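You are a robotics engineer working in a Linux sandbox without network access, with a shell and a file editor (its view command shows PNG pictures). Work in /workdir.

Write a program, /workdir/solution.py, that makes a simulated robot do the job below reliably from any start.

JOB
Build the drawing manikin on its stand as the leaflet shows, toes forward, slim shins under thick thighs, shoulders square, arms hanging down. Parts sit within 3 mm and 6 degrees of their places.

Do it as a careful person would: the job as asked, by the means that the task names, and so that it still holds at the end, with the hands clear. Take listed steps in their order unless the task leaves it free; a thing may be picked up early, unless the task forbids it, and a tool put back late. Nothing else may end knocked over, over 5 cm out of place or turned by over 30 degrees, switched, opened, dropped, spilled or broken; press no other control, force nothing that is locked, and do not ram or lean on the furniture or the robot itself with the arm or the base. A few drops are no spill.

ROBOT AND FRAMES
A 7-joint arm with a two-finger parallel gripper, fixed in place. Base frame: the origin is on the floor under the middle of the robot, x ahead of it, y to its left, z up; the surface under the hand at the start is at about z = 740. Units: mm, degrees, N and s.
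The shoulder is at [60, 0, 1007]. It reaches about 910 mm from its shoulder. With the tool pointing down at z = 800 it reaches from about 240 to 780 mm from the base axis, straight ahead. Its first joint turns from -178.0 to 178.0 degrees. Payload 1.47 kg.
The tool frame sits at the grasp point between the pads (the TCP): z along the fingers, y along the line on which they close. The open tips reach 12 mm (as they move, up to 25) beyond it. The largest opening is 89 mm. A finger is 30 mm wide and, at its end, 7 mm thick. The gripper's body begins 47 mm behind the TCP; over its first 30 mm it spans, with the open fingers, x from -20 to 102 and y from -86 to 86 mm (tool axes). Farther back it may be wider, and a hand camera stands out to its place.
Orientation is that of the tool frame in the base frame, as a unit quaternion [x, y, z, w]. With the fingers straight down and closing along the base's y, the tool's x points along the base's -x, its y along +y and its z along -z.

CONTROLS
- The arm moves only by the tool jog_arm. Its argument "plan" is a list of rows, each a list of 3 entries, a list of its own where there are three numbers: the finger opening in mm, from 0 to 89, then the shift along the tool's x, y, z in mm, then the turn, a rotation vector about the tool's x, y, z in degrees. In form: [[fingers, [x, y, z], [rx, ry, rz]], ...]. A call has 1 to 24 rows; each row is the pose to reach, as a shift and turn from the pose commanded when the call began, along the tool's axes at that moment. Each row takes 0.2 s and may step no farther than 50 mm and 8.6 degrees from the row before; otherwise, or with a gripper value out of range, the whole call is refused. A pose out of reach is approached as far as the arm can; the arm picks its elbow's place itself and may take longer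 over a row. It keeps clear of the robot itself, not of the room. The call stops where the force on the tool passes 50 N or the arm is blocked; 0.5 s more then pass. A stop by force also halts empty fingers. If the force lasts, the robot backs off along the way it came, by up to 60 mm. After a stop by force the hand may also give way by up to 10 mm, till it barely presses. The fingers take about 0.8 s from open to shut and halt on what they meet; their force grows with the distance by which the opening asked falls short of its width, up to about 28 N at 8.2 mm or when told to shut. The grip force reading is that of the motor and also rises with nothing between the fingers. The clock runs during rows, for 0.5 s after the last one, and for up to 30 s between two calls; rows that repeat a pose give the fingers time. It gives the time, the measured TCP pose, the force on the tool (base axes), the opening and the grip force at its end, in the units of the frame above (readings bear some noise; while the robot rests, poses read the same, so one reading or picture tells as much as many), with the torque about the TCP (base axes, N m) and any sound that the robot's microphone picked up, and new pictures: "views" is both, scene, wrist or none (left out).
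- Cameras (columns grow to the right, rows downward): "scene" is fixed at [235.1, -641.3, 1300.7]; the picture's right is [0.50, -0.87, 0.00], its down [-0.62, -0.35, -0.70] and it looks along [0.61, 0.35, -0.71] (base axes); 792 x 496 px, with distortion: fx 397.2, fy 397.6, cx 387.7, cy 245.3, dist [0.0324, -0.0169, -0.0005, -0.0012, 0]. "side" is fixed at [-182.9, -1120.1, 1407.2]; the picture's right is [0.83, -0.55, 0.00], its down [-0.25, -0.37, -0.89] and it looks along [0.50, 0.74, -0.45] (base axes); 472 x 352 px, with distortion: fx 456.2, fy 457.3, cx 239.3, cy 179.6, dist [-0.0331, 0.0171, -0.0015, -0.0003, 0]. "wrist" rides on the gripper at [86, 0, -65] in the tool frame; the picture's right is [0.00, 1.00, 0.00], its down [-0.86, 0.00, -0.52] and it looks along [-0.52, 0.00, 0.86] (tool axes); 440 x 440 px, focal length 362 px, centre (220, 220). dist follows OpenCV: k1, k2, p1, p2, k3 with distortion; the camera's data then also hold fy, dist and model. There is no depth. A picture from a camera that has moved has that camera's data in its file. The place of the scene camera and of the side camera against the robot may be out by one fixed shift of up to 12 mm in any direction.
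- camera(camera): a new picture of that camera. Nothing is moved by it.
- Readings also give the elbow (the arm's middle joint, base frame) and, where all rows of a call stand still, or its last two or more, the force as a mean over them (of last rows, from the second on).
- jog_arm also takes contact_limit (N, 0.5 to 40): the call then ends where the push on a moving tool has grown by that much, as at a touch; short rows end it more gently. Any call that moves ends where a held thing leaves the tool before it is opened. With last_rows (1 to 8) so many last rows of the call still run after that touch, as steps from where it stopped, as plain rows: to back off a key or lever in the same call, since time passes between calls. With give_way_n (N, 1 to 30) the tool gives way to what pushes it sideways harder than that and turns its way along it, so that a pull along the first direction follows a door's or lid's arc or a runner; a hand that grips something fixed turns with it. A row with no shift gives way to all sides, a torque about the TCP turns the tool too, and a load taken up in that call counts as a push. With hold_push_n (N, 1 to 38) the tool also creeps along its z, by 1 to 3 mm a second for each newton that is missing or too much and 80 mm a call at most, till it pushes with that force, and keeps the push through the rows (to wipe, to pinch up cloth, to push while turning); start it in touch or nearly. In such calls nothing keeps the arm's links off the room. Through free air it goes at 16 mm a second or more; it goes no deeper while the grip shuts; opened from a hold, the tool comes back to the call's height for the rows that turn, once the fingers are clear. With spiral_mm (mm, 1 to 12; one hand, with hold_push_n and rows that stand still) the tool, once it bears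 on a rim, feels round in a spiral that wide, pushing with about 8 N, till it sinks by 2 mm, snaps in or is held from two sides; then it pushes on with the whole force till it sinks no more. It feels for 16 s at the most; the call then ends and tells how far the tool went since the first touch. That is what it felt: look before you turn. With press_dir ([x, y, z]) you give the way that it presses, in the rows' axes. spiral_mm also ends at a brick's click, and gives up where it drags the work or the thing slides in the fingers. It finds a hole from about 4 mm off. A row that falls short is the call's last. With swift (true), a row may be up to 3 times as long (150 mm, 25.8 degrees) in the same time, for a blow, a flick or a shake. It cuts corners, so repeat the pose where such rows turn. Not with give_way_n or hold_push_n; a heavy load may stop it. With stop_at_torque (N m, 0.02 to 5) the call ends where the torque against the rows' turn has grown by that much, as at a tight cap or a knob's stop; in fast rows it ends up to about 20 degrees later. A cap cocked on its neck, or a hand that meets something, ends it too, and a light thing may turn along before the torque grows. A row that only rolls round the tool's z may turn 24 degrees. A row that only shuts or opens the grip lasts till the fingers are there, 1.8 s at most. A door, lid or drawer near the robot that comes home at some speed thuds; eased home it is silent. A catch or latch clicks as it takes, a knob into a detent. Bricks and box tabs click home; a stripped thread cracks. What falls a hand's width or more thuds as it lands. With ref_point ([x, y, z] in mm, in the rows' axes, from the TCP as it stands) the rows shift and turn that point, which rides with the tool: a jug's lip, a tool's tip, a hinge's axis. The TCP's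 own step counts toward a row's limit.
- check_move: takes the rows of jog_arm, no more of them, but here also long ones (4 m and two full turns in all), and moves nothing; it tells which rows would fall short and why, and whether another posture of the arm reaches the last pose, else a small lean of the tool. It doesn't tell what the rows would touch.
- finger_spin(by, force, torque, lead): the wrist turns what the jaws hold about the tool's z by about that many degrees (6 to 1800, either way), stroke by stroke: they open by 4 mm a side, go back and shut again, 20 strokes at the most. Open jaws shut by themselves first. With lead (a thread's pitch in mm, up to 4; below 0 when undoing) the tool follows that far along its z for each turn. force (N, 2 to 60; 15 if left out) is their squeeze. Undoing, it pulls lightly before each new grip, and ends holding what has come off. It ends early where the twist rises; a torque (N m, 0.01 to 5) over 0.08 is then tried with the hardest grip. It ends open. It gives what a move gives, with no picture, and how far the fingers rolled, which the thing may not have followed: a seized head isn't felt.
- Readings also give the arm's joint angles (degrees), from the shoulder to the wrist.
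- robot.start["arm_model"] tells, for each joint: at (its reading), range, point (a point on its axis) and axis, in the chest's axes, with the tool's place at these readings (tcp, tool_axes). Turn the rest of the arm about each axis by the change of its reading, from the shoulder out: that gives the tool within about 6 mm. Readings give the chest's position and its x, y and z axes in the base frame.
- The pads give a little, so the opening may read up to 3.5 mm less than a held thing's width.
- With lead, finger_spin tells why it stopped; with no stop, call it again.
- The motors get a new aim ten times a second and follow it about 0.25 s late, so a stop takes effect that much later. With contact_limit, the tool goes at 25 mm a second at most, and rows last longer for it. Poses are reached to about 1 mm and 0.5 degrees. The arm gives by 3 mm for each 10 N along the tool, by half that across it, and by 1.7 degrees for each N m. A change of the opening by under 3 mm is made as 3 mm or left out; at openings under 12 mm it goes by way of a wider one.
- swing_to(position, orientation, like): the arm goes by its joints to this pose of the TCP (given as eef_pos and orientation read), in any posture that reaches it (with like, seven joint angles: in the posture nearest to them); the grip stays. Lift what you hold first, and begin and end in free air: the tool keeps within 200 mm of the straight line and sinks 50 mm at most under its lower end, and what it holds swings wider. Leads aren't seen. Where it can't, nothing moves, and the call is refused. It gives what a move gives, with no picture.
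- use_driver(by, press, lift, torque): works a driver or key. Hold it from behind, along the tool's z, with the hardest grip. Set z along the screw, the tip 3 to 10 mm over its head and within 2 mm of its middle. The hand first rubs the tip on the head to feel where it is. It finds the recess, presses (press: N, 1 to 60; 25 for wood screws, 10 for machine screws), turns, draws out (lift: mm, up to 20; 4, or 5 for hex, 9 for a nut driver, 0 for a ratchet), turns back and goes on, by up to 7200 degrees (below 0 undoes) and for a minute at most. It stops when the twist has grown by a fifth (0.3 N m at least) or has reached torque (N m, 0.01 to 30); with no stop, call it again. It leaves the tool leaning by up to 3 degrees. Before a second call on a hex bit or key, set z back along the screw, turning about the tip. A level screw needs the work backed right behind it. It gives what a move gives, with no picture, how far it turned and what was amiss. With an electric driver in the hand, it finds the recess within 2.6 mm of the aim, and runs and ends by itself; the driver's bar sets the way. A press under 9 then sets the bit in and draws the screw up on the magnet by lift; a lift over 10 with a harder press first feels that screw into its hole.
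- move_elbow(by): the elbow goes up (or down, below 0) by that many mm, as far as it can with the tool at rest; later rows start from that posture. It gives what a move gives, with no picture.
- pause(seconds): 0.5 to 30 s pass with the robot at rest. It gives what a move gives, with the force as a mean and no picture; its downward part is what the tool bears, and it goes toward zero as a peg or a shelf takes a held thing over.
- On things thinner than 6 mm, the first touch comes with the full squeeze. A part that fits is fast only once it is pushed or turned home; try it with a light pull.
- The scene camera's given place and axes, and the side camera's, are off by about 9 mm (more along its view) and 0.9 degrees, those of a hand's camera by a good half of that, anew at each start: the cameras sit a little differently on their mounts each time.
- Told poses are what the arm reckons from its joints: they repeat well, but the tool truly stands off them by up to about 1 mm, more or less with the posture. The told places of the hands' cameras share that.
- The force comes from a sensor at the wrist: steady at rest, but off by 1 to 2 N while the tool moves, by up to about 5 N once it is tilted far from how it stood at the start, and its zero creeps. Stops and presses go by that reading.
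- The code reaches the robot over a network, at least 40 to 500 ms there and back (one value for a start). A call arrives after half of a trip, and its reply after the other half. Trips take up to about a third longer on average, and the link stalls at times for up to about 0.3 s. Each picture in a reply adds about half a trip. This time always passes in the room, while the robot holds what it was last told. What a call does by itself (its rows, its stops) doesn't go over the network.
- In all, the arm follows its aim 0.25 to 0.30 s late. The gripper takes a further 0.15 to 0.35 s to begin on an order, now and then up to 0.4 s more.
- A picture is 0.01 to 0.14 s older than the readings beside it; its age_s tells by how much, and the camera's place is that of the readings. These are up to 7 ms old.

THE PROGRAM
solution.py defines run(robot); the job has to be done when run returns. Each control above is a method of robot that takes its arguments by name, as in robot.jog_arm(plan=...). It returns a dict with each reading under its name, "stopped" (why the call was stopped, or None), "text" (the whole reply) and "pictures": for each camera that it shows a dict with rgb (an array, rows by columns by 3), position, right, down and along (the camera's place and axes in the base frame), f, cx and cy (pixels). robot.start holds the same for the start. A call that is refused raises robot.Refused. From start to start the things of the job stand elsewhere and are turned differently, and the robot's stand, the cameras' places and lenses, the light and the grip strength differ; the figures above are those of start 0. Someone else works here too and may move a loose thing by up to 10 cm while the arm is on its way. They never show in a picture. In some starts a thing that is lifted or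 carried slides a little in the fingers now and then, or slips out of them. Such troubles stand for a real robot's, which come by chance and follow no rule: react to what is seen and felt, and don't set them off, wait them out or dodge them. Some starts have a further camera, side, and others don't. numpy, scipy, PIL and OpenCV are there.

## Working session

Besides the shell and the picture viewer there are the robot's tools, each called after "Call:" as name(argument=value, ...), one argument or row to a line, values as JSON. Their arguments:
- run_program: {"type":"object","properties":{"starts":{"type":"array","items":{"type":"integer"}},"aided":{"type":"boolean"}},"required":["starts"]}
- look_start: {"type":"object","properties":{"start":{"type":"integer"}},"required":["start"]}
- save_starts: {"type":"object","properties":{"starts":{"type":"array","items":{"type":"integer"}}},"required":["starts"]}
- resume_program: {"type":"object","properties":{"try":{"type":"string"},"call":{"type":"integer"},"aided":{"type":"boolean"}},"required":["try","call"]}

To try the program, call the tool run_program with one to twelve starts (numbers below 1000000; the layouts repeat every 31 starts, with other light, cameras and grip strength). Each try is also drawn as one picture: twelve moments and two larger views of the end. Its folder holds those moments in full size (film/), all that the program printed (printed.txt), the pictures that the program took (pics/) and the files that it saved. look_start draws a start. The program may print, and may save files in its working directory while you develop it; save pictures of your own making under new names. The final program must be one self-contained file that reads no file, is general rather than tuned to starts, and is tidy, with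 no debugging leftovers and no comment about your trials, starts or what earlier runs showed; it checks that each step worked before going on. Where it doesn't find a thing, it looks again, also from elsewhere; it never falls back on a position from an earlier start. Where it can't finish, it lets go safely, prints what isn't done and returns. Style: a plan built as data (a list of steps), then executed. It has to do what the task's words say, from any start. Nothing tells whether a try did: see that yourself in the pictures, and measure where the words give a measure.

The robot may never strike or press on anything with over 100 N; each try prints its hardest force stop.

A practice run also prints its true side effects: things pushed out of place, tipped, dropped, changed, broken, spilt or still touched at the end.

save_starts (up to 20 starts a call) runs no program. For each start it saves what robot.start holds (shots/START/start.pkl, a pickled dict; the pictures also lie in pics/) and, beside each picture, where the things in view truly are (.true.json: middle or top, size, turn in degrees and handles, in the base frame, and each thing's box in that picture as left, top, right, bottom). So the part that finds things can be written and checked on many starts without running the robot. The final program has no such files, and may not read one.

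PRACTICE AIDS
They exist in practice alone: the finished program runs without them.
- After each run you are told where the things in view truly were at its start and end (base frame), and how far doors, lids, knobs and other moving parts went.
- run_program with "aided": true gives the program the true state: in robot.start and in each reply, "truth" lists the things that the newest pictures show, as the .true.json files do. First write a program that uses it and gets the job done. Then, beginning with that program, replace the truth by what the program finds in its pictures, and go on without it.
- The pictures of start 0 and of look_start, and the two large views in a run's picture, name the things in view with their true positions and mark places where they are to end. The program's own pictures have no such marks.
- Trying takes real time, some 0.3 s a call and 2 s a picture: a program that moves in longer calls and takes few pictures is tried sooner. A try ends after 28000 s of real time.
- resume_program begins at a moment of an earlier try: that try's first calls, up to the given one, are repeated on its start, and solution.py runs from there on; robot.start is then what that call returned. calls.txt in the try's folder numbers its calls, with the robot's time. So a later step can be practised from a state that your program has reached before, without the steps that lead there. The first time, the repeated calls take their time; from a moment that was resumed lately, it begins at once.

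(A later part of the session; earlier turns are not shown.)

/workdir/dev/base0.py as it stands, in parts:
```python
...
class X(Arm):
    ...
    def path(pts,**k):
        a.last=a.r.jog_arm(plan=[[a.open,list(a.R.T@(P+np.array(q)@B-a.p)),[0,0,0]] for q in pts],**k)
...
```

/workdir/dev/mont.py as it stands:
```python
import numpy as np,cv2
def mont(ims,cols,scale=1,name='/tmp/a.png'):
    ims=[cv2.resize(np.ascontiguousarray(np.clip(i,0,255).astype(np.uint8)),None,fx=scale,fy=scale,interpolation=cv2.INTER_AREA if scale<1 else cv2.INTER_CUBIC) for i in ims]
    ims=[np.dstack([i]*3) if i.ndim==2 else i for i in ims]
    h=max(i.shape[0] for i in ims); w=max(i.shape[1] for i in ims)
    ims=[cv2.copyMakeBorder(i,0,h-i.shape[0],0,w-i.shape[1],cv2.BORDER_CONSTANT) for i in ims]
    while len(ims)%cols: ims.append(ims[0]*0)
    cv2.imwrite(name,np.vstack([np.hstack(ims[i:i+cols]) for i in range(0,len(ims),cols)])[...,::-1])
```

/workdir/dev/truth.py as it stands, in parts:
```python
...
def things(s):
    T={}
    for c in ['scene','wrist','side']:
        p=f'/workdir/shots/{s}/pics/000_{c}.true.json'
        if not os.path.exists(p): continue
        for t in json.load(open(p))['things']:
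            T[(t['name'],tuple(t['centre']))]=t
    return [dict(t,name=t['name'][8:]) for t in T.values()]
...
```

```bash
cd /workdir/dev; cat src/2_motion.py
```

```text
# ----------------------------------------------------------------------------- motion

DOWN = turn(180 * Y)    # the fingers straight down


def finger_tip(opening):
    """How far the finger tips reach beyond the TCP."""
    return np.sqrt(55 ** 2 - (opening / 2 - 9) ** 2) - 30


def gripper_boxes(opening):
    """Low and high corners of the gripper's parts on the tool's +y side, fingers first."""
    half, tip = opening / 2, finger_tip(opening)
    return np.array([
        [(-15, half, tip - 42), (15, half + 7, tip)],
        [(-9, half + 7, tip - 45), (9, half + 13, tip - 9)],
        [(-10, half + 2, tip - 60), (10, half + 27, tip - 35)],
        [(-12, half / 2 + 8, -95), (12, 54 + 0.77 * half, tip - 49)],
        [(-22, 0, -75), (22, 47, -45)],
        [(-58, 0, -128), (-30, 25, -72)],
        [(35, 0, -133), (93, 11, -72)],
        [(65, 0, -98), (107, 19, -49)],
        [(-42, 0, -160), (42, 56, -72)]])


def corners(boxes):
    return np.vstack([list(product(*box.T)) for box in boxes])


def box_distance(points, boxes):
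    """The least distance between any of the points and any of the boxes."""
    points = points[:, None]
    beyond = np.maximum(boxes[:, 0] - points, points - boxes[:, 1])
    return (norm(np.maximum(beyond, 0), axis=2) + np.minimum(beyond.max(2), 0)).min(initial=99)


class Reach:
    """The arm's kinematics. Its postures keep the elbow upright, the third joint at 0."""

    FREE = [0, 1, 3, 4, 5]
    WRISTS = [(0, 70), (80, 80), (-80, 80), (0, -50)]

    def __init__(self, start):
        model = start["arm_model"]
        chest, tool = shift(start["chest position"]), shift(model["tcp"])
        chest[:3, :3] = np.transpose(start["chest axes"])
        tool[:3, :3] = Rotation.from_matrix(np.transpose(model["tool_axes"])).as_matrix()
        self.at, self.limits = np.array(model["at"]), np.array(model["range"]) + (7, -7)
        self.points = carry(chest, np.array(model["point"]))
        self.axes = unit(np.array(model["axis"])) @ chest[:3, :3].T
        self.tool, self.shoulder = chest @ tool, self.points[0]

    def forward(self, joints):
        """The tool's poses, and the joints' points and axes, for rows of joint angles."""
        link, points, axes = np.eye(4), [], []
        for point, direction, change in zip(self.points, self.axes, (joints - self.at).T):
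            link = link @ shift(point) @ turn(np.outer(change, direction)) @ shift(-point)
            points.append(carry(link, point))
            axes.append(link[:, :3, :3] @ direction)
        return link @ self.tool, np.stack(points, 1), np.stack(axes, 1)

    def near(self, poses, seeds):
        """The joint angles for the poses nearest to the seeds; NaN where there are none."""
        joints = np.nan_to_num(np.broadcast_to(seeds, (len(poses), 7)), nan=30.0)
        for _ in range(25):
            tool, points, axes = self.forward(joints)
            tcp, along = origin(tool), axis(tool, 2)
            miss = np.hstack([(origin(poses) - tcp) / 300, axis(poses, 2) - along])
            if np.abs(miss).max(initial=0) < 1e-4:
                break
            rates = np.concatenate([np.cross(axes, tcp[:, None] - points) / 300,
                                    np.cross(axes, along[:, None])], 2)[:, self.FREE]
            square = rates @ rates.transpose(0, 2, 1) + 1e-4 * np.eye(5)
            step = np.linalg.solve(square, rates @ miss[..., None])[..., 0]
            step /= np.maximum(1, np.abs(step).max(1, keepdims=True) / 0.4)
            joints[:, self.FREE] += np.degrees(step)
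            joints = np.clip(joints, *self.limits.T)
        joints[:, 6] = wrap(joints[:, 6] + turn_vector(inv(tool) @ poses)[:, 2])
        good = ((np.abs(miss).max(1) < 1e-3) & (np.abs(joints[:, 6]) < self.limits[6, 1])
                & (norm(points[:, 5] - self.shoulder, axis=1) < 635))
        return np.where(good[:, None] & np.isfinite(seeds), joints, np.nan)

    def solve(self, poses):
        joints = np.full((len(poses), 7), np.nan)
        wrists = origin(poses) - 200 * axis(poses, 2) - self.shoulder
        for roll, pitch in self.WRISTS:
            left = np.isnan(joints[:, 0]) & (norm(wrists, axis=1) < 750)
            if left.any():
                seeds = np.tile([0.0, 0, 0, 120, roll, pitch, 0], (left.sum(), 1))
                seeds[:, 0] = heading(wrists[left])
                joints[left] = self.near(poses[left], seeds)
        return joints

    def follow(self, poses, joints):
        """Like near, for a short straight move: no joint may have to jump."""
        result = self.near(poses, joints)
        return np.where((np.abs(result - joints).max(1) < 45)[:, None], result, np.nan)


class Room:
    """What is known of the surroundings, and how much space a pose leaves."""

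    def __init__(self, reach):
        self.reach, self.things, self.studs = reach, [], np.empty((0, 3))
        self.board = self.fixed = None
        self.column = np.vstack([CIRCLE * 75 + reach.shoulder + z * Z for z in range(-270, 80, 20)])

    def set_board(self, board):
        """The board's y points away from the robot; the leaflet leans behind it."""
        along, up = np.mgrid[-300:301:15, 0:271:15].reshape(2, -1)
        leaflet = np.column_stack([along, 178 + 0.36 * up, up - BOARD_THICKNESS])
        self.board, self.fixed = board, np.vstack([carry(board, leaflet), self.column])

    def beyond_board(self, points):
        return (np.abs(carry(inv(self.board), points)[..., :2]) - BOARD_SIZE / 2).max(-1)

    def floor(self, points):
        return np.where(self.beyond_board(points) < 2, origin(self.board)[2],
                        origin(self.board)[2] - BOARD_THICKNESS)

    def obstacles(self, but=()):
        return np.vstack([self.fixed] + [carry(thing.pose, thing.shape.cloud)
                                         for thing in self.things if thing not in but])

    def gripper_space(self, poses, opening, obstacles, load=None):
        """The gap between the obstacles and the gripper with its load (thing, pose in it)."""
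        boxes, space = gripper_boxes(opening), np.empty(len(poses))
        for i, pose in enumerate(poses):
            near = obstacles[norm(obstacles - carry(pose, -60 * Z), axis=1) < 170]
            local = carry(inv(pose), near)
            space[i] = box_distance(np.where([0, 1, 0], np.abs(local), local), boxes)
            if load:
                points = load[0].shape.points
                box = np.array([[points.min(0), points.max(0)]])
                space[i] = min(space[i], box_distance(carry(inv(load[1]), local), box))
        return space

    def floor_space(self, poses, opening, load=None):
        points = corners(gripper_boxes(opening))
        points = [points, points * (1, -1, 1)]
        if load:
            points.append(carry(load[1], load[0].shape.cloud[::4]))
        points = carry(poses, np.vstack(points))
        return (points[..., 2] - self.floor(points)).min(1)

    def arm_space(self, joints, obstacles):
        """The gap around the wrist and the forearm, taken as a chain of balls."""
        tool, points, _ = self.reach.forward(joints)
        elbow, wrist, flange = points[:, 3], points[:, 5], origin(tool) - 175 * axis(tool, 2)
        hub = flange - 75 * axis(tool, 2)
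        balls = [(flange, 48), ((flange + hub) / 2, 52), (hub, 58), (wrist, 65)]
        balls += [(wrist + (elbow - wrist) * t, 65) for t in (0.2, 0.4, 0.6, 0.8, 1)]
        centres, radii = np.stack([c for c, _ in balls], 1), np.array([r for _, r in balls])
        gaps = KDTree(obstacles).query(centres)[0]
        return (np.minimum(gaps, centres[..., 2] - origin(self.board)[2]) - radii).min(1)

    def space(self, joints, opening, obstacles, load=None):
        """The least gap in each posture; far below zero where there is no posture."""
        space, known = np.full(len(joints), -99.0), np.isfinite(joints[:, 0])
        if known.any():
            poses = self.reach.forward(joints[known])[0]
            space[known] = np.min([self.gripper_space(poses, opening, obstacles, load),
                                   self.floor_space(poses, opening, load),
                                   self.arm_space(joints[known], obstacles)], axis=0)
        return space

    def route(self, start, goal, opening, load=None):
        """Postures from start to goal that free straight moves of the joints connect."""
        obstacles = thinned(self.obstacles(but=load[:1] if load else ()), 8)
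        ends = np.array([start, goal])
        end_poses = self.reach.forward(ends)[0]
        end_space = self.space(ends, opening, obstacles, load)

        def free(joints):
            poses = self.reach.forward(joints)[0]
            away = norm(origin(poses)[:, None] - origin(end_poses), axis=2)
            needed = np.minimum(25, (end_space - 2 + 0.15 * away).min(1))
            return self.space(joints, opening, obstacles, load) > needed

        def clear(a, b):
            return free(np.linspace(a, b, 3 + int(np.abs(b - a) @ (.7, .7, .5, .6, .3, .4, .15))))

        if clear(start, goal).all():
            return [start, goal]
        nodes = [self.reach.near(shift(lift * Z - back * axis(end_poses, 2)) @ end_poses, ends)
                 for lift in (0, 60, 140, 240) for back in (0, 60, 140) if lift or back]
        nodes.append(start + (goal - start) * RANDOM.uniform(0, 1, (160, 1))
                     + RANDOM.normal((0, -15, 0, 0, 0, 0, 0), (20, 20, 0, 25, 10, 25, 0), (160, 7)))
        nodes = np.clip(np.vstack(nodes), *self.reach.limits.T)
        nodes = nodes[np.isfinite(nodes[:, 0])]
        nodes = np.vstack([ends, nodes[free(nodes)]])
        lengths = 15 + norm((nodes[:, None] - nodes) * (1, 1, 1, 1, .5, .7, .2), axis=2)
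        lengths[0, 1], checked = np.inf, set()
        for _ in range(400):
            before, path = dijkstra(lengths, indices=0, return_predecessors=True)[1], [1]
            if before[1] < 0:
                break
            while path[0]:
                path.insert(0, before[path[0]])
            for a, b in zip(path, path[1:]):
                if (a, b) not in checked and not clear(nodes[a], nodes[b]).all():
                    lengths[a, b] = np.inf
                    break
                checked.add((a, b))
            else:
                return list(nodes[path])
        raise Trouble("there is no free way for the arm")


class Hand:
    """The robot's moves. aim is the pose last commanded, pose the one measured."""

    def __init__(self, robot, room):
        self.robot, self.room, self.load = robot, room, None
        self._read(robot.start)
        self.aim, self.opening = self.pose, min(self.width, 89.0)

    def _read(self, reply):
        self.pose = shift(reply["eef_pos"])
        self.pose[:3, :3] = Rotation.from_quat(reply["orientation"]).as_matrix()
        self.joints, self.width = np.array(reply["joint angles"]), reply["gripper_width"]
        if self.load:
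            self.load[0].pose = self.pose @ self.load[1]
        return bool(reply["stopped"])

    def hold(self, thing):
        self.load = (thing, inv(self.pose) @ thing.pose)

    def glide(self, goal, step=30.0, touch=None):
        """Moves straight to the goal; tells whether a touch or a stop ended the move."""
        options = {"contact_limit": touch} if touch else {}
        while True:
            change = inv(self.aim) @ goal
            change = np.concatenate([origin(change), turn_vector(change)])
            count = int(max(norm(change[:3]) / step, norm(change[3:]) / 6)) + 1
            rows = np.outer(np.arange(1, min(count, 24) + 1) / count, change)
            plan = [[float(self.opening), row[:3].tolist(), row[3:].tolist()] for row in rows]
            stopped = self._read(self.robot.jog_arm(plan=plan, **options))
            self.aim = self.aim @ motion(rows[-1])
            short = norm(origin(self.aim) - origin(self.pose)) > 3
            if stopped or short:
                self.aim = self.pose
                return True
            if count <= 24:
                return False

    def move(self, goal, step=30.0):
        if self.glide(goal, step):
            raise Trouble("the arm was stopped on its way")

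    def grip(self, opening):
        self.opening = opening
        self.glide(self.aim)

    def travel(self, joints):
        """Goes through free air to a posture."""
        route = self.room.route(self.joints, joints, self.width, self.load)
        for a, b in zip(route, route[1:]):
            count = int(np.max(np.abs(b - a) / (55, 35, 35, 35, 55, 45, 170))) + 1
            for posture in np.linspace(a, b, count + 1)[1:]:
                self._swing(posture)

    def _swing(self, joints):
        self.aim = self.room.reach.forward(joints[None])[0][0]
        orientation = Rotation.from_matrix(self.aim[:3, :3]).as_quat()
        try:
            reply = self.robot.swing_to(position=origin(self.aim).tolist(),
                                        orientation=orientation.tolist(), like=joints.tolist())
        except self.robot.Refused as refusal:
            self.aim = self.pose
            raise Trouble(f"a move was refused: {refusal}") from None
        if self._read(reply) or norm(origin(self.aim) - origin(self.pose)) > 5:
            self.aim = self.pose
            raise Trouble("the arm was stopped on its way")
```

```bash
cd /workdir/dev; cat src/3_eye.py
```

```text
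# ----------------------------------------------------------------------------- vision

# Things that move together in a fit, and how far (mm, degrees) they may be off along and
# about the axes of the frame.
Guess = namedtuple("Guess", "things frame spread")
Outline = namedtuple("Outline", "places pixels normals materials")

WIDE, NEAR, FINE = (16, 12, 8, 5, 3, 2, 2), (8, 5, 3, 2, 2), (3, 2, 2)  # edge searches, px


def chroma(rgb):
    """Red and blue against green, on a log scale that light and shade leave alone."""
    logs = np.log(np.maximum(rgb, 0) + 4)
    return logs[..., ::2] - logs[..., 1:2]


def sample(image, pixels, outside=0.0, method=cv2.INTER_LINEAR):
    if not pixels.size:
        return np.zeros(pixels.shape[:-1] + image.shape[2:])
    return cv2.remap(image, pixels.astype(np.float32), None, method, borderValue=(outside,) * 3)


def grown(mask, pixels):
    size = (2 * pixels + 1,) * 2
    return cv2.dilate(mask.astype(np.uint8), cv2.getStructuringElement(cv2.MORPH_ELLIPSE, size)) > 0


def plane(frame, half_size, spacing):
    """A grid of points in the frame's x-y plane."""
    x, y = (np.arange(-half, half + 1, spacing) for half in half_size)
    return carry(frame, np.stack(np.meshgrid(x, y, 0, indexing="ij"), -1)[:, :, 0])


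class View:
    """A picture and its camera. blocked marks the pixels that the hand covers."""

    def __init__(self, picture):
        self.rgb = picture["rgb"].astype(np.float32)
        self.told = shift(picture["position"])
        axes = np.transpose([picture["right"], picture["down"], picture["along"]])
        self.told[:3, :3] = Rotation.from_matrix(axes).as_matrix()
        self.camera, self.focal = self.told, picture["f"]
        self.middle = np.array([picture["cx"], picture["cy"]]) - 0.5
        self.bend = picture.get("dist", (0, 0))[:2]
        self.chroma = chroma(cv2.blur(self.rgb, (3, 3)))
        self.blocked = np.zeros(self.rgb.shape[:2], bool)

    def project(self, points):
        local = carry(inv(self.camera), points)
        flat = local[..., :2] / np.maximum(local[..., 2:], 5)
        square = np.minimum((flat ** 2).sum(-1, keepdims=True), 2)
        return flat * (1 + self.bend[0] * square + self.bend[1] * square ** 2) * self.focal + self.middle

    def read(self, mask, points):
        """The mask's values at the points; NaN where they are out of sight."""
        values = np.where(self.blocked, np.nan, mask).astype(np.float32)
        return sample(values, self.project(points), np.nan, cv2.INTER_NEAREST)

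    def paint(self, pieces):
        mask = np.zeros(self.blocked.shape, np.uint8)
        for points in pieces:
            points = points[carry(inv(self.camera), points)[:, 2] > 5]
            if len(points):
                hull = cv2.convexHull(np.int32(self.project(points) * 16))
                cv2.fillConvexPoly(mask, hull, 1, shift=4)
        return mask

    def silhouette(self, thing, materials=(WOOD, STEEL)):
        if not self.shows(thing.centre(), -250):
            return np.zeros(self.blocked.shape, np.uint8)
        return self.paint(carry(thing.pose, points)
                          for points, material in thing.shape.pieces if material in materials)

    def shows(self, point, margin=0):
        return (np.abs(self.project(point) - self.middle) < self.middle - margin).all()

    def outline(self, thing, covered):
        """Points along the thing's outline, but for those near the covered pixels."""
        eye = carry(inv(thing.pose), origin(self.camera))
        holes = [(points, HOLE) for points, outward in thing.shape.holes
                 if unit(eye - points[0]) @ outward > 0.25]
        parts, fences = [], []
        for points, material in thing.shape.pieces + holes:
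            in_front = material == HOLE or (
                material == STEEL and (points[32] - points[0]) @ (eye - points[0]) > 0)
            points = carry(thing.pose, points)
            if carry(inv(self.camera), points)[:, 2].min() < 20:
                continue
            pixels = self.project(points)
            ring = cv2.convexHull(pixels.astype(np.float32), returnPoints=False)[:, 0]
            ring = np.append(ring, ring[0])
            sides = np.diff(pixels[ring], axis=0)
            normals = unit(sides[:, ::-1] * (1, -1) + 1e-9)
            ends = np.append(0, np.cumsum(norm(sides, axis=1)))
            steps = np.interp(np.arange(0.3, ends[-1], 3), ends, np.arange(len(ends)))
            side, share = steps.astype(int), steps[:, None] % 1
            places = points[ring[side]] * (1 - share) + points[ring[side + 1]] * share
            labels = np.tile([material, len(parts), in_front], (len(side), 1))
            parts.append(np.hstack([places, normals[side], labels]))
            fences.append((normals, (normals * pixels[ring[:-1]]).sum(1), material))
        table = np.vstack(parts + [np.empty((0, 8))])
        pixels = self.project(table[:, :3])
        keep = sample(np.float32(covered | self.blocked), pixels[None], 1)[0] == 0
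        keep &= (np.abs(pixels - self.middle) < self.middle - 6).all(1)
        for number, (normals, limits, material) in enumerate(fences):
            asked = keep & (table[:, 6] != number) & ((table[:, 7] == 0) | (table[:, 5] == material))
            gaps = [((pixels[asked] + out * table[asked, 3:5]) @ normals.T - limits).max(1)
                    for out in (0.02, 2.5)]
            keep[asked] = np.min(gaps, axis=0) > np.where(table[asked, 5] < material, 2, 0)
        return Outline(table[keep, :3], pixels[keep], table[keep, 3:5], table[keep, 5])

    def across(self, outline, offsets):
        """The colours at these distances outside the outline."""
        pixels = outline.pixels[:, None] + outline.normals[:, None] * np.array(offsets)[:, None]
        return sample(self.rgb, pixels, method=cv2.INTER_CUBIC)

    def rates(self, outline, frame):
        """How far the outline moves outwards for each mm and degree that the frame moves."""
        local = carry(inv(self.camera), outline.places)
        inward = -(outline.normals * local[:, :2]).sum(1) / local[:, 2]
        push = np.column_stack([outline.normals, inward]) * self.focal / local[:, 2:]
        push = push @ self.camera[:3, :3].T
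        twist = np.radians(np.cross(outline.places - origin(frame), push))
        return np.hstack([push @ frame[:3, :3], twist @ frame[:3, :3]])


class Eye:
    """Finds things in the wrist camera's pictures and refines their poses."""

    def __init__(self, hand, start):
        self.hand, self.room = hand, hand.room
        self.told_mount = inv(hand.pose) @ View(start["pictures"]["wrist"]).told
        self.error = np.eye(4)      # how the camera truly sits against its told place
        self.white, self.vividness = np.zeros(2), 1.0

    def mount(self):
        return self.told_mount @ self.error

    def view(self, picture):
        view = View(picture)
        view.width = self.hand.width
        self.adjust(view)
        return view

    def adjust(self, view):
        """Puts the view's camera where it truly sits, and masks the fingers."""
        view.camera, tool = view.told @ self.error, view.told @ inv(self.told_mount)
        fingers = [corners([box]) * (1.15, side, 1)
                   for box in gripper_boxes(view.width)[:3] for side in (1, -1)]
        view.blocked = grown(view.paint(carry(tool, finger) for finger in fingers), 5)

    # Colours

    def learn_colours(self, views):
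        """Takes the table as white and the board's green as the measure of vividness."""
        points = plane(self.room.board, BOARD_SIZE / 2 + 70, 10)
        beyond = self.room.beyond_board(points)
        seen = np.array([[view.read(view.chroma[..., i], points) for i in (0, 1)] for view in views])
        self.white = np.nanmedian(seen[:, :, beyond > 35], axis=(0, 2))
        green = np.nanmedian(seen[:, :, beyond < -30], axis=(0, 2)) - self.white
        self.vividness = np.clip(-green[0] / 0.23, 0.6, 1.6)

    def likeness(self, colours, material):
        """From 0 to 1, how much the colours (as chroma) are those of the material."""
        red, blue = np.moveaxis((colours - self.white) / self.vividness, -1, 0)
        warm, yellow = np.clip((red + 0.05) / 0.13, 0, 1), np.clip((-blue - 0.15) / 0.16, 0, 1)
        if material == WOOD:
            return warm * yellow
        if material == STEEL:
            return np.clip((red + 0.2) / 0.12, 0, 1) * np.clip((0.14 - red) / 0.1, 0, 1)
        return np.clip((red + 0.15) / 0.3, 0, 1) * (1 - yellow)

    def mask(self, view, material):
        return self.likeness(view.chroma, material) > (0.8 if material == WALNUT else 0.5)

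    # Fitting outlines

    def _edges(self, view, outline, reach):
        """How far outside the outline the picture's edge lies; NaN where there is none."""
        offsets = np.arange(-reach - 3, reach + 3.1, 0.5)
        colours, rows = view.across(outline, offsets), np.arange(len(outline.pixels))
        body, walnut = outline.materials <= WALNUT, outline.materials[:, None] == WALNUT
        inside = np.where(walnut, *(self.likeness(chroma(colours), m) for m in (WALNUT, WOOD)))
        tints = np.dstack([chroma(colours), 0.3 * np.log(np.maximum(colours.sum(2), 0) + 30)])
        strength = np.where(body[:, None], -gaussian_filter1d(inside, 1.5, axis=1, order=1),
                            norm(gaussian_filter1d(tints, 1.5, axis=1, order=1), axis=2))
        best = 6 + (strength * np.exp(-0.5 * (offsets / reach) ** 2))[:, 6:-6].argmax(1)
        window = colours[rows[:, None], best[:, None] + np.arange(-6, 7)]
        inner, outer = window[:, 1:3].mean(1), window[:, -3:-1].mean(1)
        step, shade = inner - outer, unit(outer + 1)
        weight = step - 0.8 * (step * shade).sum(1, keepdims=True) * shade
        share = ((window - outer[:, None]) * weight[:, None]).sum(2)
        share /= (step * weight).sum(1, keepdims=True) + 1e-6
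        contrast = norm(tints[rows, best - 4] - tints[rows, best + 4], axis=1)
        found = np.where(body, inside[rows, best - 5] - inside[rows, best + 5] > 0.45,
                         (contrast > 0.12) & (reach <= 5))
        found &= (outline.materials != HOLE) | (inner.sum(1) < 0.6 * outer.sum(1))
        return np.where(found, offsets[best] - 2.25 + share[:, 2:-2].sum(1) / 2, np.nan)

    def _outlines(self, view, things, others):
        """The things' outlines where no other wood meets them; others counts that wood."""
        things = [thing for thing in things if view.shows(thing.centre(), -100)]
        masks = [view.silhouette(thing) for thing in things]
        for thing, own in zip(things, masks):
            outline = view.outline(thing, grown(others + sum(masks) > own, 4))
            if len(outline.pixels):
                yield thing, outline

    def _others(self, view, things):
        return sum((view.silhouette(thing) for thing in self.room.things if thing not in things),
                   np.zeros(view.blocked.shape, np.uint8))

    def fit(self, views, guesses, reaches=NEAR, shake=0.35, calibrate=False):
        """Moves the guessed things so that their outlines meet the edges in the views.

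        Each view may be off by shake, and its edges may lie a little inside or outside.
        Sets each thing's match (the share of its outline found), seen (the outline's
        length in points) and marks (from -1 to 1, how well its pins and holes show).
        """
        things = list({id(thing): thing for guess in guesses for thing in guess.things}.values())
        others = [self._others(view, things) for view in views]
        spread = np.hstack([np.array([5, 5, 5, 1, 1, 1]) if calibrate else np.full(6, 1e-4)]
                           + [guess.spread for guess in guesses] + [(shake,) * 3 + (0.3,)] * len(views))
        total, first_view = np.zeros(len(spread)), 6 + 6 * len(guesses)
        for reach in reaches:
            square, pull = np.diag(spread ** -2.0), -total / spread ** 2
            tally = {thing: np.zeros((2, 2)) for thing in things}
            for number, view in enumerate(views):
                own = slice(first_view + 4 * number, first_view + 4 * number + 4)
                view.camera = shift(total[own][:3]) @ view.told @ self.error
                for thing, outline in self._outlines(view, things, others[number]):
                    miss = self._edges(view, outline, reach) - total[own][3]
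                    np.add.at(tally[thing], (1 * (outline.materials > WALNUT), 1 * (np.abs(miss) < 1.3)), 1)
                    rates = np.zeros((len(miss), len(spread)))
                    rates[:, :6] = -view.rates(outline, view.camera)
                    rates[:, own] = 1
                    rates[:, own][:, :3] = -view.rates(outline, np.eye(4))[:, :3]
                    for index, guess in enumerate(guesses, 1):
                        if thing in guess.things:
                            rates[:, 6 * index:6 * index + 6] = view.rates(outline, guess.frame)
                    weights = np.nan_to_num(1 / (1 + (miss / (0.3 * reach)) ** 2))
                    square += rates.T * weights @ rates
                    pull += rates.T * weights @ np.nan_to_num(miss)
            change = np.linalg.solve(square, pull)
            total += change
            self.error = self.error @ motion(change[:6])
            for index, guess in enumerate(guesses, 1):
                for thing in guess.things:
                    thing.pose = about(guess.frame, motion(change[6 * index:][:6])) @ thing.pose
        for view in views:
            view.camera = view.told @ self.error
        for thing, (body, marks) in tally.items():
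            thing.match, thing.seen = body[1] / max(body.sum(), 20), body.sum()
            thing.marks = (marks[1] - marks[0]) / (marks.sum() + 10)

    def spin(self, views, things, turns):
        """Turns the things about the first one's z to where their outlines show most."""
        frame, poses = things[0].pose, [thing.pose for thing in things]
        others = [self._others(view, things) for view in views]

        def contrast(degrees):
            total = 0
            for thing, pose in zip(things, poses):
                thing.pose = about(frame, turn(Z * degrees)) @ pose
            for view, wood in zip(views, others):
                for _, outline in self._outlines(view, things, wood):
                    inner, outer = view.across(outline, (-2, 2)).transpose(1, 0, 2)
                    steps = norm(inner - outer, axis=1) / norm(inner + outer + 30, axis=1)
                    total += (np.minimum(steps, 0.25) - 0.06)[outline.materials != WALNUT].sum()
            return total

        contrast(max(turns, key=contrast))

    # Finding things

    def find_board(self, views, centre, half_size, spacing, yaws):
        """The board's pose: where a rectangle of its size covers the most green."""
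        votes = 0
        for view in views:
            light = view.rgb.sum(2)
            red, blue = (view.chroma - np.median(view.chroma[light > np.quantile(light, 0.9)], 0)).T
            green = ((red < -0.11) & (blue < 0.03)).T & (light > 60)
            votes += np.nan_to_num(view.read(green * 1.5 - 0.5, plane(centre, half_size, spacing)))
        options = []
        for yaw in yaws:
            points = plane(centre @ turn(Z * yaw), half_size, spacing)
            cells = (carry(inv(centre), points)[..., 1::-1] + half_size[::-1]) / spacing
            size = tuple(int(side // spacing) // 2 * 2 + 1 for side in BOARD_SIZE[::-1])
            cover = cv2.boxFilter(sample(votes, cells), -1, size, borderType=cv2.BORDER_CONSTANT)
            options.append((cover.max(), yaw, points.reshape(-1, 3)[cover.argmax()]))
        cover, yaw, point = max(options, key=lambda option: option[0])
        if cover < 0.2:
            raise Trouble("the board is not to be seen")
        board = shift(point) @ turn(Z * (heading(axis(centre, 0)) + yaw))
        return board @ turn(Z * (0 if axis(board, 1) @ point > 0 else 180))

    def _solid(self, views, material, points, share):
        """Which of the points that share of the views show in the material."""
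        seen = np.array([view.read(grown(self.mask(view, material), 1), points) for view in views])
        count = np.isfinite(seen).sum(0)
        return (count >= 2) & (np.nansum(seen, 0) > share * count)

    def _patches(self, points, solid, known, gap, least):
        """The connected patches of solid points away from known things, the largest first."""
        if known:
            clouds = KDTree(np.vstack([carry(thing.pose, thing.shape.cloud) for thing in known]))
            solid[solid] = clouds.query(points[solid])[0] > gap
        _, labels, sizes, _ = cv2.connectedComponentsWithStats(np.uint8(solid))
        sizes = sizes[:, cv2.CC_STAT_AREA]
        return [points[labels == n] for n in 1 + np.argsort(-sizes[1:]) if sizes[n] >= least]

    def footprints(self, views, material, known=()):
        """The patches just over the floor that the views agree to show in the material."""
        points = plane(self.room.board, BOARD_SIZE / 2 + 150, 2.5)
        points[..., 2] = self.room.floor(points) + 10
        share = 0.75 if material == WOOD else 0.55
        solid = np.any([self._solid(views, material, points + up * Z, share) for up in (-3, 4)], 0)
        return self._patches(points, ~grown(~solid, 1), known, 10, 4)

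    def find_studs(self, views):
        """The tops of the small steel studs that stand on the board."""
        points = plane(self.room.board, BOARD_SIZE / 2 - 20, 1.5)
        solid = np.all([self._solid(views, STEEL, points + up * Z, 0.55) for up in (5, 9)], 0)
        patches = self._patches(points, solid, self.room.things, 4, 3)
        tops = [patch.mean(0) + CIRCLE[::4] * 3.5 + 11 * Z for patch in patches if len(patch) < 60]
        return np.reshape(tops, (-1, 3))

    def identify(self, views, point, shapes):
        """The loose part, resting in one of its ways, that looks most like what is at the point."""
        views = [view for view in views if view.shows(point, 10)]
        views = sorted(views, key=lambda view: norm(origin(view.camera) - point))[:6]
        masks = [self.mask(view, WOOD) for view in views]
        options = [list(self._placings(views, masks, point, shape)) for shape in shapes]
        things = []
        for placings in sorted(options, key=lambda placings: -max(p[0] for p in placings))[:5]:
            for _, thing in placings:
                self.fit(views, [self.freedom(thing)])
                things.append(thing)
            if max(map(self.credit, things)) > 0.88:
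                break
        return max(things, key=self.credit)

    def _placings(self, views, masks, point, shape):
        """For each of the shape's rests, where it is best covered by wood, and a score."""
        nudges = plane(np.eye(4), (6, 6), 3).reshape(-1, 1, 3)
        floor = self.room.floor(point)
        for up in shape.rests:
            yaws = (0,) if shape.round and up[2] > 0.9 else range(0, 360, 9)
            poses = np.array([shape.resting(up, yaw, *point[:2], floor) for yaw in yaws])
            cores = carry(poses, shape.core)
            low = np.abs(cores[0, :, 2] - floor - 8) < 7
            moves = (point - cores[:, low].mean(1))[:, None, None] * (1, 1, 0) + nudges
            points = (cores[:, None] + moves).reshape(-1, len(shape.core), 3)
            seen = np.array([view.read(mask, points) for view, mask in zip(views, masks)])
            shares = np.nansum(seen, (0, 2)) / np.maximum(np.isfinite(seen).sum((0, 2)), 1)
            shares = shares.reshape(moves.shape[:2])
            best = shares.max(1).argmax()
            for yaw in {best, (best + len(yaws) // 2) % len(yaws)}:
                pose = shift(moves[yaw, shares[yaw].argmax(), 0]) @ poses[yaw]
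                yield shape.volume ** 0.5 * (5 * shares[yaw].max() - 4), Thing(shape, pose)

    def credit(self, thing):
        """A loose thing's match, less if it floats or lies in an unusual way."""
        points = carry(thing.pose, thing.shape.points)
        gap = (points[:, 2] - self.room.floor(points)).min()
        usual = thing.shape.name == "arm" or thing.up()[2] > 0.8
        return thing.match + 0.1 * thing.marks - 0.03 * max(abs(gap) - 2, 0) - (0 if usual else 0.12)

    def freedom(self, thing):
        """How a loose thing may be off: on the board's edge it may lean as well."""
        points = carry(thing.pose, thing.shape.points)
        beyond = self.room.beyond_board(points[points[:, 2] < points[:, 2].min() + 12])
        lean = 0.3 if thing.up()[2] > 0.999 else 2
        if beyond.max() > -4 and beyond.min() < 4:
            return Guess([thing], shift(thing.centre()), (8, 8, 4, 10, 10, 20))
        return Guess([thing], shift(thing.centre()), (8, 8, 0.7, lean, lean, 20))
```

```bash
cd /workdir/dev; cat tmp/survey.py; echo -------; cat tmp/t1.py; echo ------; cat vis.py; echo -----; cat rep.py; echo ----; cat truth.py; echo; ls /workdir/runs | tail -30; ls /workdir/shots
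```

```text
import pickle,time
def camera_pose(p):
    T=shift(p['position']); T[:3,:3]=Rotation.from_matrix(np.transpose([p['right'],p['down'],p['along']])).as_matrix(); return T
def chroma(rgb):
    lg=np.log(rgb.astype(np.float32)+4); return lg[...,::2]-lg[...,1:2]
def vote(p,pts):
    c=chroma(cv2.blur(p['rgb'],(3,3))); b=p['rgb'].sum(2); white=np.median(c[b>np.median(b)],axis=0); c=c-white
    g=(c[...,0]<-0.11)&(c[...,1]<0.03)&(b>60)
    L=carry(inv(camera_pose(p)),pts); xy=L[...,:2]/np.maximum(L[...,2:],1); r2=(xy**2).sum(-1,keepdims=True)
    k=p.get('dist',(0,0)); uv=xy*(1+k[0]*np.minimum(r2,2)+k[1]*np.minimum(r2,2)**2)*p['f']+(p['cx'],p['cy'])
    return cv2.remap(np.where(g,1,-.5).astype(np.float32),uv.astype(np.float32),None,cv2.INTER_NEAREST)
def board(st):
    G=np.mgrid[-400:1300:10,-850:850:10].transpose(1,2,0); G=np.dstack([G,np.full(G.shape[:2],749.)]); best=(-9,)
    V=sum(vote(p,G) for n,p in st['pictures'].items())
    for yaw in range(-180,0,2):
        F=shift(450,0,749)@turn(Z*yaw); P=carry(F,np.dstack([np.mgrid[-900:900:10,-700:700:10].transpose(1,2,0),np.zeros((180,140))]))
        W=cv2.remap(V,np.float32((P[...,1]+850)/10),np.float32((P[...,0]+400)/10),cv2.INTER_LINEAR)
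        S=cv2.boxFilter(W,-1,(33,89)); i=np.unravel_index(S.argmax(),S.shape)
        if S[i]>best[0]: best=(S[i],yaw,P[i])
    return shift(best[2])@turn(Z*best[1])
def run(robot):
    reach=Reach(robot.start); room=Room(reach); room.set_board(board(robot.start)); hand=Hand(robot,room)
    mount=inv(hand.pose)@camera_pose(robot.start['pictures']['wrist']); LOG=[]
    T={}
    for t in robot.start['truth']: T[tuple(t['centre'])]=t
    for t in T.values():
        n=t['name'][8:]
        if n in SHAPES: room.things.append(Thing(SHAPES[n],SHAPES[n].resting(SHAPES[n].rests[0],t['yaw'],*t['centre'][:2],749)))
    def look(point,bearing,distance,slant=31,tag=''):
        opts=np.array(list(product((0,20,-20,40,-40,60,-60,90,-90,135,-135,180),(0,-15,15,-30),(1,.85,1.2,1.45))))
        opts=opts[np.argsort(np.abs(opts[:,0])/25+np.abs(opts[:,1])/12+6*np.abs(np.log(opts[:,2])))]
        poses=shift(point)@turn(np.outer(bearing+opts[:,0]+90,Z))@turn(np.outer(180-slant-opts[:,1],X))@shift(np.outer(-distance*opts[:,2],Z))@inv(mount)
        obstacles=room.obstacles()
        for o,q in zip(opts,reach.solve(poses)):
            if room.space(q[None],89,obstacles)[0]>25:
                hand.travel(q); hand._read(robot.pause(seconds=.5)); r=robot.camera(camera='wrist')
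                LOG.append(dict(tag=tag,pic=r['pictures']['wrist'],pose=hand.pose,aim=hand.aim,truth=r['truth'],joints=hand.joints,want=q,opt=o,width=hand.width)); return
        print('none',tag)
    b=heading(axis(room.board,0))
    try:
        for s in (1,-1):
            for u in (-360,-180,0,180,360): look(carry(room.board,X*u*s)[0],b+90-90*s,400,tag='survey')
        for t in sorted(room.things,key=lambda t:(t.shape.name!='stand',t.centre()@axis(room.board,0))):
            c=t.centre(); h=heading(c)
            if t.shape.name=='stand':
                for dh,d,sl in((-110,230,31),(-55,180,48),(0,260,15),(55,180,48),(110,230,31),(180,200,31)): look(c+Z*15,h+dh,d,sl,'stand')
            else:
                for dh,d,sl in((50,190,48),(-40,165,31)): look(c,h+dh,d,sl,t.shape.name)
    finally:
        pickle.dump(dict(log=LOG,start=dict(robot.start),board=room.board),open('log.pkl','wb'))
-------
import sys; sys.path.insert(0,'/workdir/dev')
from vis import *
for s in map(int,sys.argv[1:]):
    D,room,hand,eye=load(f'/workdir/runs/020_start{s}/log.pkl'); L=D['log']; T=truths(L[:10]); t0=time.time()
    room.set_board(eye.find_board([View(p) for n,p in D['start']['pictures'].items() if n!='side'],shift(450,0,749),np.array([900,900]),10,range(0,180,2)))
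    b0=room.board
    V=[eye.view(l['pic']) for l in L if l['tag']=='survey']; eye.learn_colours(V)
    fp=eye.footprints(V,WALNUT); stand=Thing(SHAPES['stand'],shift(*fp[0].mean(0)[:2],749)); room.things=[stand]
    V2=[eye.view(l['pic']) for l in L if l['tag']=='stand' and norm(l['pic']['position']-stand.centre())>200]; V=V+V2; eye.fit(V,[eye.freedom(stand)],WIDE,calibrate=True); eye.spin(V2,[stand],range(0,180,3)); eye.fit(V,[eye.freedom(stand)],FINE,calibrate=True); print('stand yaw',wrap(heading(axis(stand.pose,0))-[t for t in T if t['name']=='stand'][0]['yaw'],180).round(1),np.r_[origin(E:=inv(pickle.load(open(f'/workdir/dev/tmp/init{s}.pkl','rb'))[0])@eye.error),turn_vector(E)]); e0=np.r_[origin(eye.error),turn_vector(eye.error)]
    [eye.adjust(v) for v in V]
    room.set_board(eye.find_board(V,room.board,np.array([600,300]),2.5,np.arange(-5,5.1,.5))); eye.learn_colours(V)
    b=[t for t in T if t['name']=='work board']
    print(s,[len(f) for f in fp]) or 0 and print(s,'board',origin(b0),origin(room.board),heading(axis(room.board,0)),b and (b[0]['centre'],b[0]['yaw']),'white',eye.white,eye.vividness,[len(f) for f in fp],'err',e0,round(time.time()-t0,1))
    fp=eye.footprints(V,WOOD); print([len(f) for f in fp])
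    for f in fp:
        t=eye.identify(V,f.mean(0),list(SHAPES.values())[1:]); room.things.append(t); c=t.point((t.shape.points.min(0)+t.shape.points.max(0))/2); g=min(T,key=lambda g:norm(g['centre']-c))
        if g['name']!=t.shape.name or norm(g['centre']-c)>4.5 or t.match<.8 or '-v' in os.environ: mont([draw(eye,v,[t],4,2,400) for v in V if v.shows(t.centre(),10)],4,name=f'/tmp/b{s}{g["name"][:2]}.png'); print('  ',t.shape.name,g['name'],c-g['centre'],t.up(),g['tilt'],round(t.match,2),t.seen,round(wrap(heading(axis(t.pose,0))-g['yaw'])))
    room.things=[t for t in room.things if t.match>.6 or t is stand]; S=eye.find_studs(V).reshape(-1,8,3).mean(1); print(round(time.time()-t0,1),'studs',sorted(np.int32(carry(inv(room.board),S)[:,:2].round()).tolist()))
    continue
    mont([draw(eye,V[i],room.things) for i in (1,3,6,8)],2)
------
import sys,time,pickle,os
src=''.join(open('/workdir/dev/src/'+f).read() for f in sorted(os.listdir('/workdir/dev/src')) if f[0] in '123')
for a,b in getattr(sys,'PATCH',[]): assert a in src,a; src=src.replace(a,b)
open(f'/tmp/m{os.getpid()}.py','w').write(src); exec(compile(src,f'/tmp/m{os.getpid()}.py','exec'))
from mont import mont
np.set_printoptions(precision=2,suppress=True,linewidth=200)
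def load(path):
    D=pickle.load(open(path,'rb')); st=D['start']; room=Room(Reach(st)); hand=Hand(type('R',(),dict(start=st)),room); eye=Eye(hand,st)
    return D,room,hand,eye
def truths(L):
    T={}
    for l in L:
        for t in l['truth'] or []: T[tuple(t['centre'])]=dict(t,name=t['name'][8:])
    return list(T.values())
def draw(eye,view,things,S=2,reach=3,box=None):
    im=cv2.resize(np.clip(view.rgb,0,255).astype(np.uint8),None,fx=S,fy=S,interpolation=cv2.INTER_CUBIC)
    c,_=cv2.findContours(cv2.resize(np.uint8(view.blocked),None,fx=S,fy=S,interpolation=cv2.INTER_NEAREST),cv2.RETR_LIST,cv2.CHAIN_APPROX_NONE); cv2.drawContours(im,c,-1,(0,120,255),1); P=[]
    for t,o in eye._outlines(view,things,eye._others(view,things)):
        e=eye._edges(view,o,reach); P.append(o.pixels)
        for p,m in zip(o.pixels,e): cv2.circle(im,tuple(np.int32((p+.5)*S)),1 if S>2 else 0,(0,255,255) if abs(m)<1.3 else (255,0,255) if np.isfinite(m) else (255,0,0),-1)
    if box and P:
        c=(np.vstack(P).min(0)+np.vstack(P).max(0))/2*S; im=cv2.getRectSubPix(im,(box,box),tuple(c))
    return im[::-1,::-1]
-----
def rep(f,*pairs):
    f='/workdir/dev/src/'+[n for n in __import__('os').listdir('/workdir/dev/src') if n.startswith(str(f))][0]
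    s=open(f).read()
    for a,b in zip(pairs[::2],pairs[1::2]):
        assert s.count(a)==1,(f,s.count(a),a); s=s.replace(a,b)
    open(f,'w').write(s)
def between(f,a,b,new):
    f='/workdir/dev/src/'+[n for n in __import__('os').listdir('/workdir/dev/src') if n.startswith(str(f))][0]
    s=open(f).read(); assert s.count(a)==1,(s.count(a),a); i=s.index(a); j=s.index(b,i+1) if b else len(s)
    open(f,'w').write(s[:i]+new+s[j:])
----
import json,pickle,os
def things(s):
    T={}
    for c in ['scene','wrist','side']:
        p=f'/workdir/shots/{s}/pics/000_{c}.true.json'
        if not os.path.exists(p): continue
        for t in json.load(open(p))['things']:
            T[(t['name'],tuple(t['centre']))]=t
    return [dict(t,name=t['name'][8:]) for t in T.values()]
def start(s): return pickle.load(open(f'/workdir/shots/{s}/start.pkl','rb'))

003_start4
005_start0
006_start0
007_start0
008_start0
009_start0
010_start0
011_start0
012_start0
013_start0
014_start0
015_start0
016_start0
017_start0
018_start0
019_start0
019_start4
020_start1
020_start13
020_start21
020_start3
020_start30
020_start4
020_start8
020_start9
0
1
10
11
12
13
14
15
16
17
18
19
2
20
21
22
23
24
25
26
27
28
29
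3
30
31
32
35
39
4
40
41
5
6
7
8
9
```

View /workdir/start0/pics/000_scene.png

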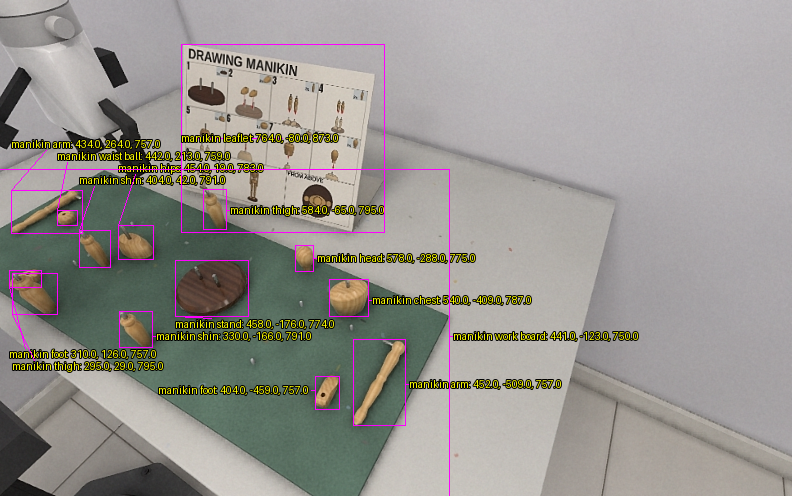

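```bash
cd /workdir/dev; ls -la . tmp | head -90; ls /workdir/runs/018_start0 /workdir/runs/012_start0
```

```text
.:
total 42688
drwxr-xr-x 4 agent agent     4096 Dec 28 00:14 .
drwxr-xr-x 7 agent agent     4096 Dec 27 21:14 ..
-rw-r--r-- 1 agent agent     7222 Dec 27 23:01 base0.py
-rw-r--r-- 1 agent agent      561 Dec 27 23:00 crop.py
-rw-r--r-- 1 agent agent     2955 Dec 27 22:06 exp0.py
-rw-r--r-- 1 agent agent     2288 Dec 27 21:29 feat0.py
-rw-r--r-- 1 agent agent 43605783 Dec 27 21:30 fit0.pkl
-rw-r--r-- 1 agent agent     3428 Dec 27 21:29 fit0.py
-rw-r--r-- 1 agent agent     1772 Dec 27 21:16 kin0.py
-rw-r--r-- 1 agent agent     1755 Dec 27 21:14 lib0.py
-rw-r--r-- 1 agent agent      614 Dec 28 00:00 mont.py
-rw-r--r-- 1 agent agent     5900 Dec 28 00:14 refit.py
-rw-r--r-- 1 agent agent      565 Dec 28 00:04 rep.py
-rw-r--r-- 1 agent agent     1190 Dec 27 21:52 run1.py
-rw-r--r-- 1 agent agent     4137 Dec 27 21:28 shape0.py
-rw-r--r-- 1 agent agent     1637 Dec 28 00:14 shapes.json
-rw-r--r-- 1 agent agent     1634 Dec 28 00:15 shapes_out.json
-rw-r--r-- 1 agent agent      568 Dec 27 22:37 sheet.py
drwxr-xr-x 2 agent agent     4096 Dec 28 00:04 src
drwxr-xr-x 2 agent agent     4096 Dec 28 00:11 tmp
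-rw-r--r-- 1 agent agent      415 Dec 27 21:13 truth.py
-rw-r--r-- 1 agent agent      263 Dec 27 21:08 up.py
-rw-r--r-- 1 agent agent     1511 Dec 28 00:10 vis.py

tmp:
total 52
drwxr-xr-x 2 agent agent 4096 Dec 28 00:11 .
drwxr-xr-x 4 agent agent 4096 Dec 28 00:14 ..
-rw-r--r-- 1 agent agent 1906 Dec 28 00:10 init.py
-rw-r--r-- 1 agent agent 2796 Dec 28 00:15 init1.pkl
-rw-r--r-- 1 agent agent 2796 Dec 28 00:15 init13.pkl
-rw-r--r-- 1 agent agent 2626 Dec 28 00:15 init21.pkl
-rw-r--r-- 1 agent agent 2796 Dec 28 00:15 init3.pkl
-rw-r--r-- 1 agent agent 2632 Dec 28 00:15 init30.pkl
-rw-r--r-- 1 agent agent 2627 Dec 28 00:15 init4.pkl
-rw-r--r-- 1 agent agent 2796 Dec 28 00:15 init8.pkl
-rw-r--r-- 1 agent agent 2796 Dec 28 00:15 init9.pkl
-rw-r--r-- 1 agent agent 3390 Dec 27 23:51 survey.py
-rw-r--r-- 1 agent agent 2444 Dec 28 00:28 t1.py
/workdir/runs/012_start0:
calls.txt
film
film.png
log.pkl
pics
printed.txt
solution.py

/workdir/runs/018_start0:
calls.txt
film
film.png
log.pkl
pics
printed.txt
solution.py
```

```bash
cd /workdir/dev; cat > tmp/lay.py <<'E'
import sys; sys.path.insert(0,'/workdir/dev')
from truth import *
import numpy as np
for s in range(31):
    T=things(s); st=[t for t in T if t['name']=='stand']; b=[t for t in T if t['name']=='work board']
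    st=st[0] if st else None
    print(s,len(T), 'stand r=%.0f brg=%.0f yaw-rel=%.0f'%(np.hypot(*st['centre'][:2]),np.degrees(np.arctan2(st['centre'][1],st['centre'][0])),(st['yaw']-np.degrees(np.arctan2(st['centre'][1],st['centre'][0])))%180) if st else None,'board',b and (b[0]['centre'][:2],b[0]['yaw']), 'rmax %.0f'%max(np.hypot(*t['centre'][:2]) for t in T if t['name']!='leaflet'))
print(T[0])
E
python tmp/lay.py
```

```text
0 15 stand r=491 brg=-21 yaw-rel=115 board ([441.0, -123.0], -89.0) rmax 681
1 13 stand r=701 brg=22 yaw-rel=10 board [] rmax 814
2 13 stand r=626 brg=10 yaw-rel=144 board [] rmax 741
3 14 stand r=526 brg=2 yaw-rel=59 board ([441.0, -99.0], -92.0) rmax 714
4 14 stand r=526 brg=54 yaw-rel=109 board ([354.0, 339.0], -45.0) rmax 682
5 13 stand r=588 brg=51 yaw-rel=10 board [] rmax 731
6 14 stand r=583 brg=48 yaw-rel=63 board ([286.0, 412.0], -44.0) rmax 713
7 14 stand r=448 brg=36 yaw-rel=103 board ([371.0, 321.0], -43.0) rmax 759
8 14 stand r=519 brg=48 yaw-rel=144 board ([389.0, 304.0], -45.0) rmax 743
9 15 stand r=539 brg=-15 yaw-rel=178 board ([428.0, -102.0], -91.0) rmax 745
10 15 stand r=622 brg=26 yaw-rel=159 board ([442.0, 296.0], -45.0) rmax 787
11 13 stand r=374 brg=47 yaw-rel=11 board [] rmax 743
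12 15 stand r=626 brg=49 yaw-rel=121 board ([380.0, 378.0], -47.0) rmax 675
13 13 stand r=690 brg=40 yaw-rel=95 board [] rmax 784
14 14 stand r=389 brg=37 yaw-rel=115 board ([420.0, 270.0], -46.0) rmax 688
15 14 stand r=629 brg=43 yaw-rel=93 board ([431.0, 394.0], -44.0) rmax 776
16 14 stand r=534 brg=43 yaw-rel=82 board ([468.0, 328.0], -45.0) rmax 833
17 15 stand r=553 brg=34 yaw-rel=15 board ([346.0, 345.0], -45.0) rmax 682
18 14 stand r=402 brg=40 yaw-rel=12 board ([437.0, 254.0], -43.0) rmax 719
19 13 stand r=484 brg=28 yaw-rel=32 board [] rmax 775
20 14 stand r=522 brg=48 yaw-rel=99 board ([460.0, 444.0], -46.0) rmax 843
21 13 stand r=666 brg=39 yaw-rel=62 board [] rmax 836
22 14 stand r=377 brg=36 yaw-rel=56 board ([390.0, 308.0], -45.0) rmax 715
23 14 stand r=541 brg=40 yaw-rel=142 board ([422.0, 356.0], -45.0) rmax 769
24 14 stand r=533 brg=37 yaw-rel=172 board ([424.0, 269.0], -45.0) rmax 795
25 13 stand r=423 brg=59 yaw-rel=102 board [] rmax 656
26 14 stand r=421 brg=-3 yaw-rel=28 board ([438.0, -10.0], -90.0) rmax 655
27 14 stand r=440 brg=-10 yaw-rel=83 board ([425.0, -86.0], -92.0) rmax 635
28 14 stand r=462 brg=28 yaw-rel=111 board ([360.0, 334.0], -46.0) rmax 714
29 15 stand r=580 brg=51 yaw-rel=13 board ([439.0, 331.0], -44.0) rmax 719
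30 13 stand r=552 brg=47 yaw-rel=8 board [] rmax 723
{'name': 'stand', 'centre': [380.0, 401.0, 774.0], 'size': [114.0, 114.0, 50.0], 'yaw': 55.0, 'tilt': 0, 'foot_top_z': [749.0, 799.0], 'box': [206, 169, 252, 195]}
```

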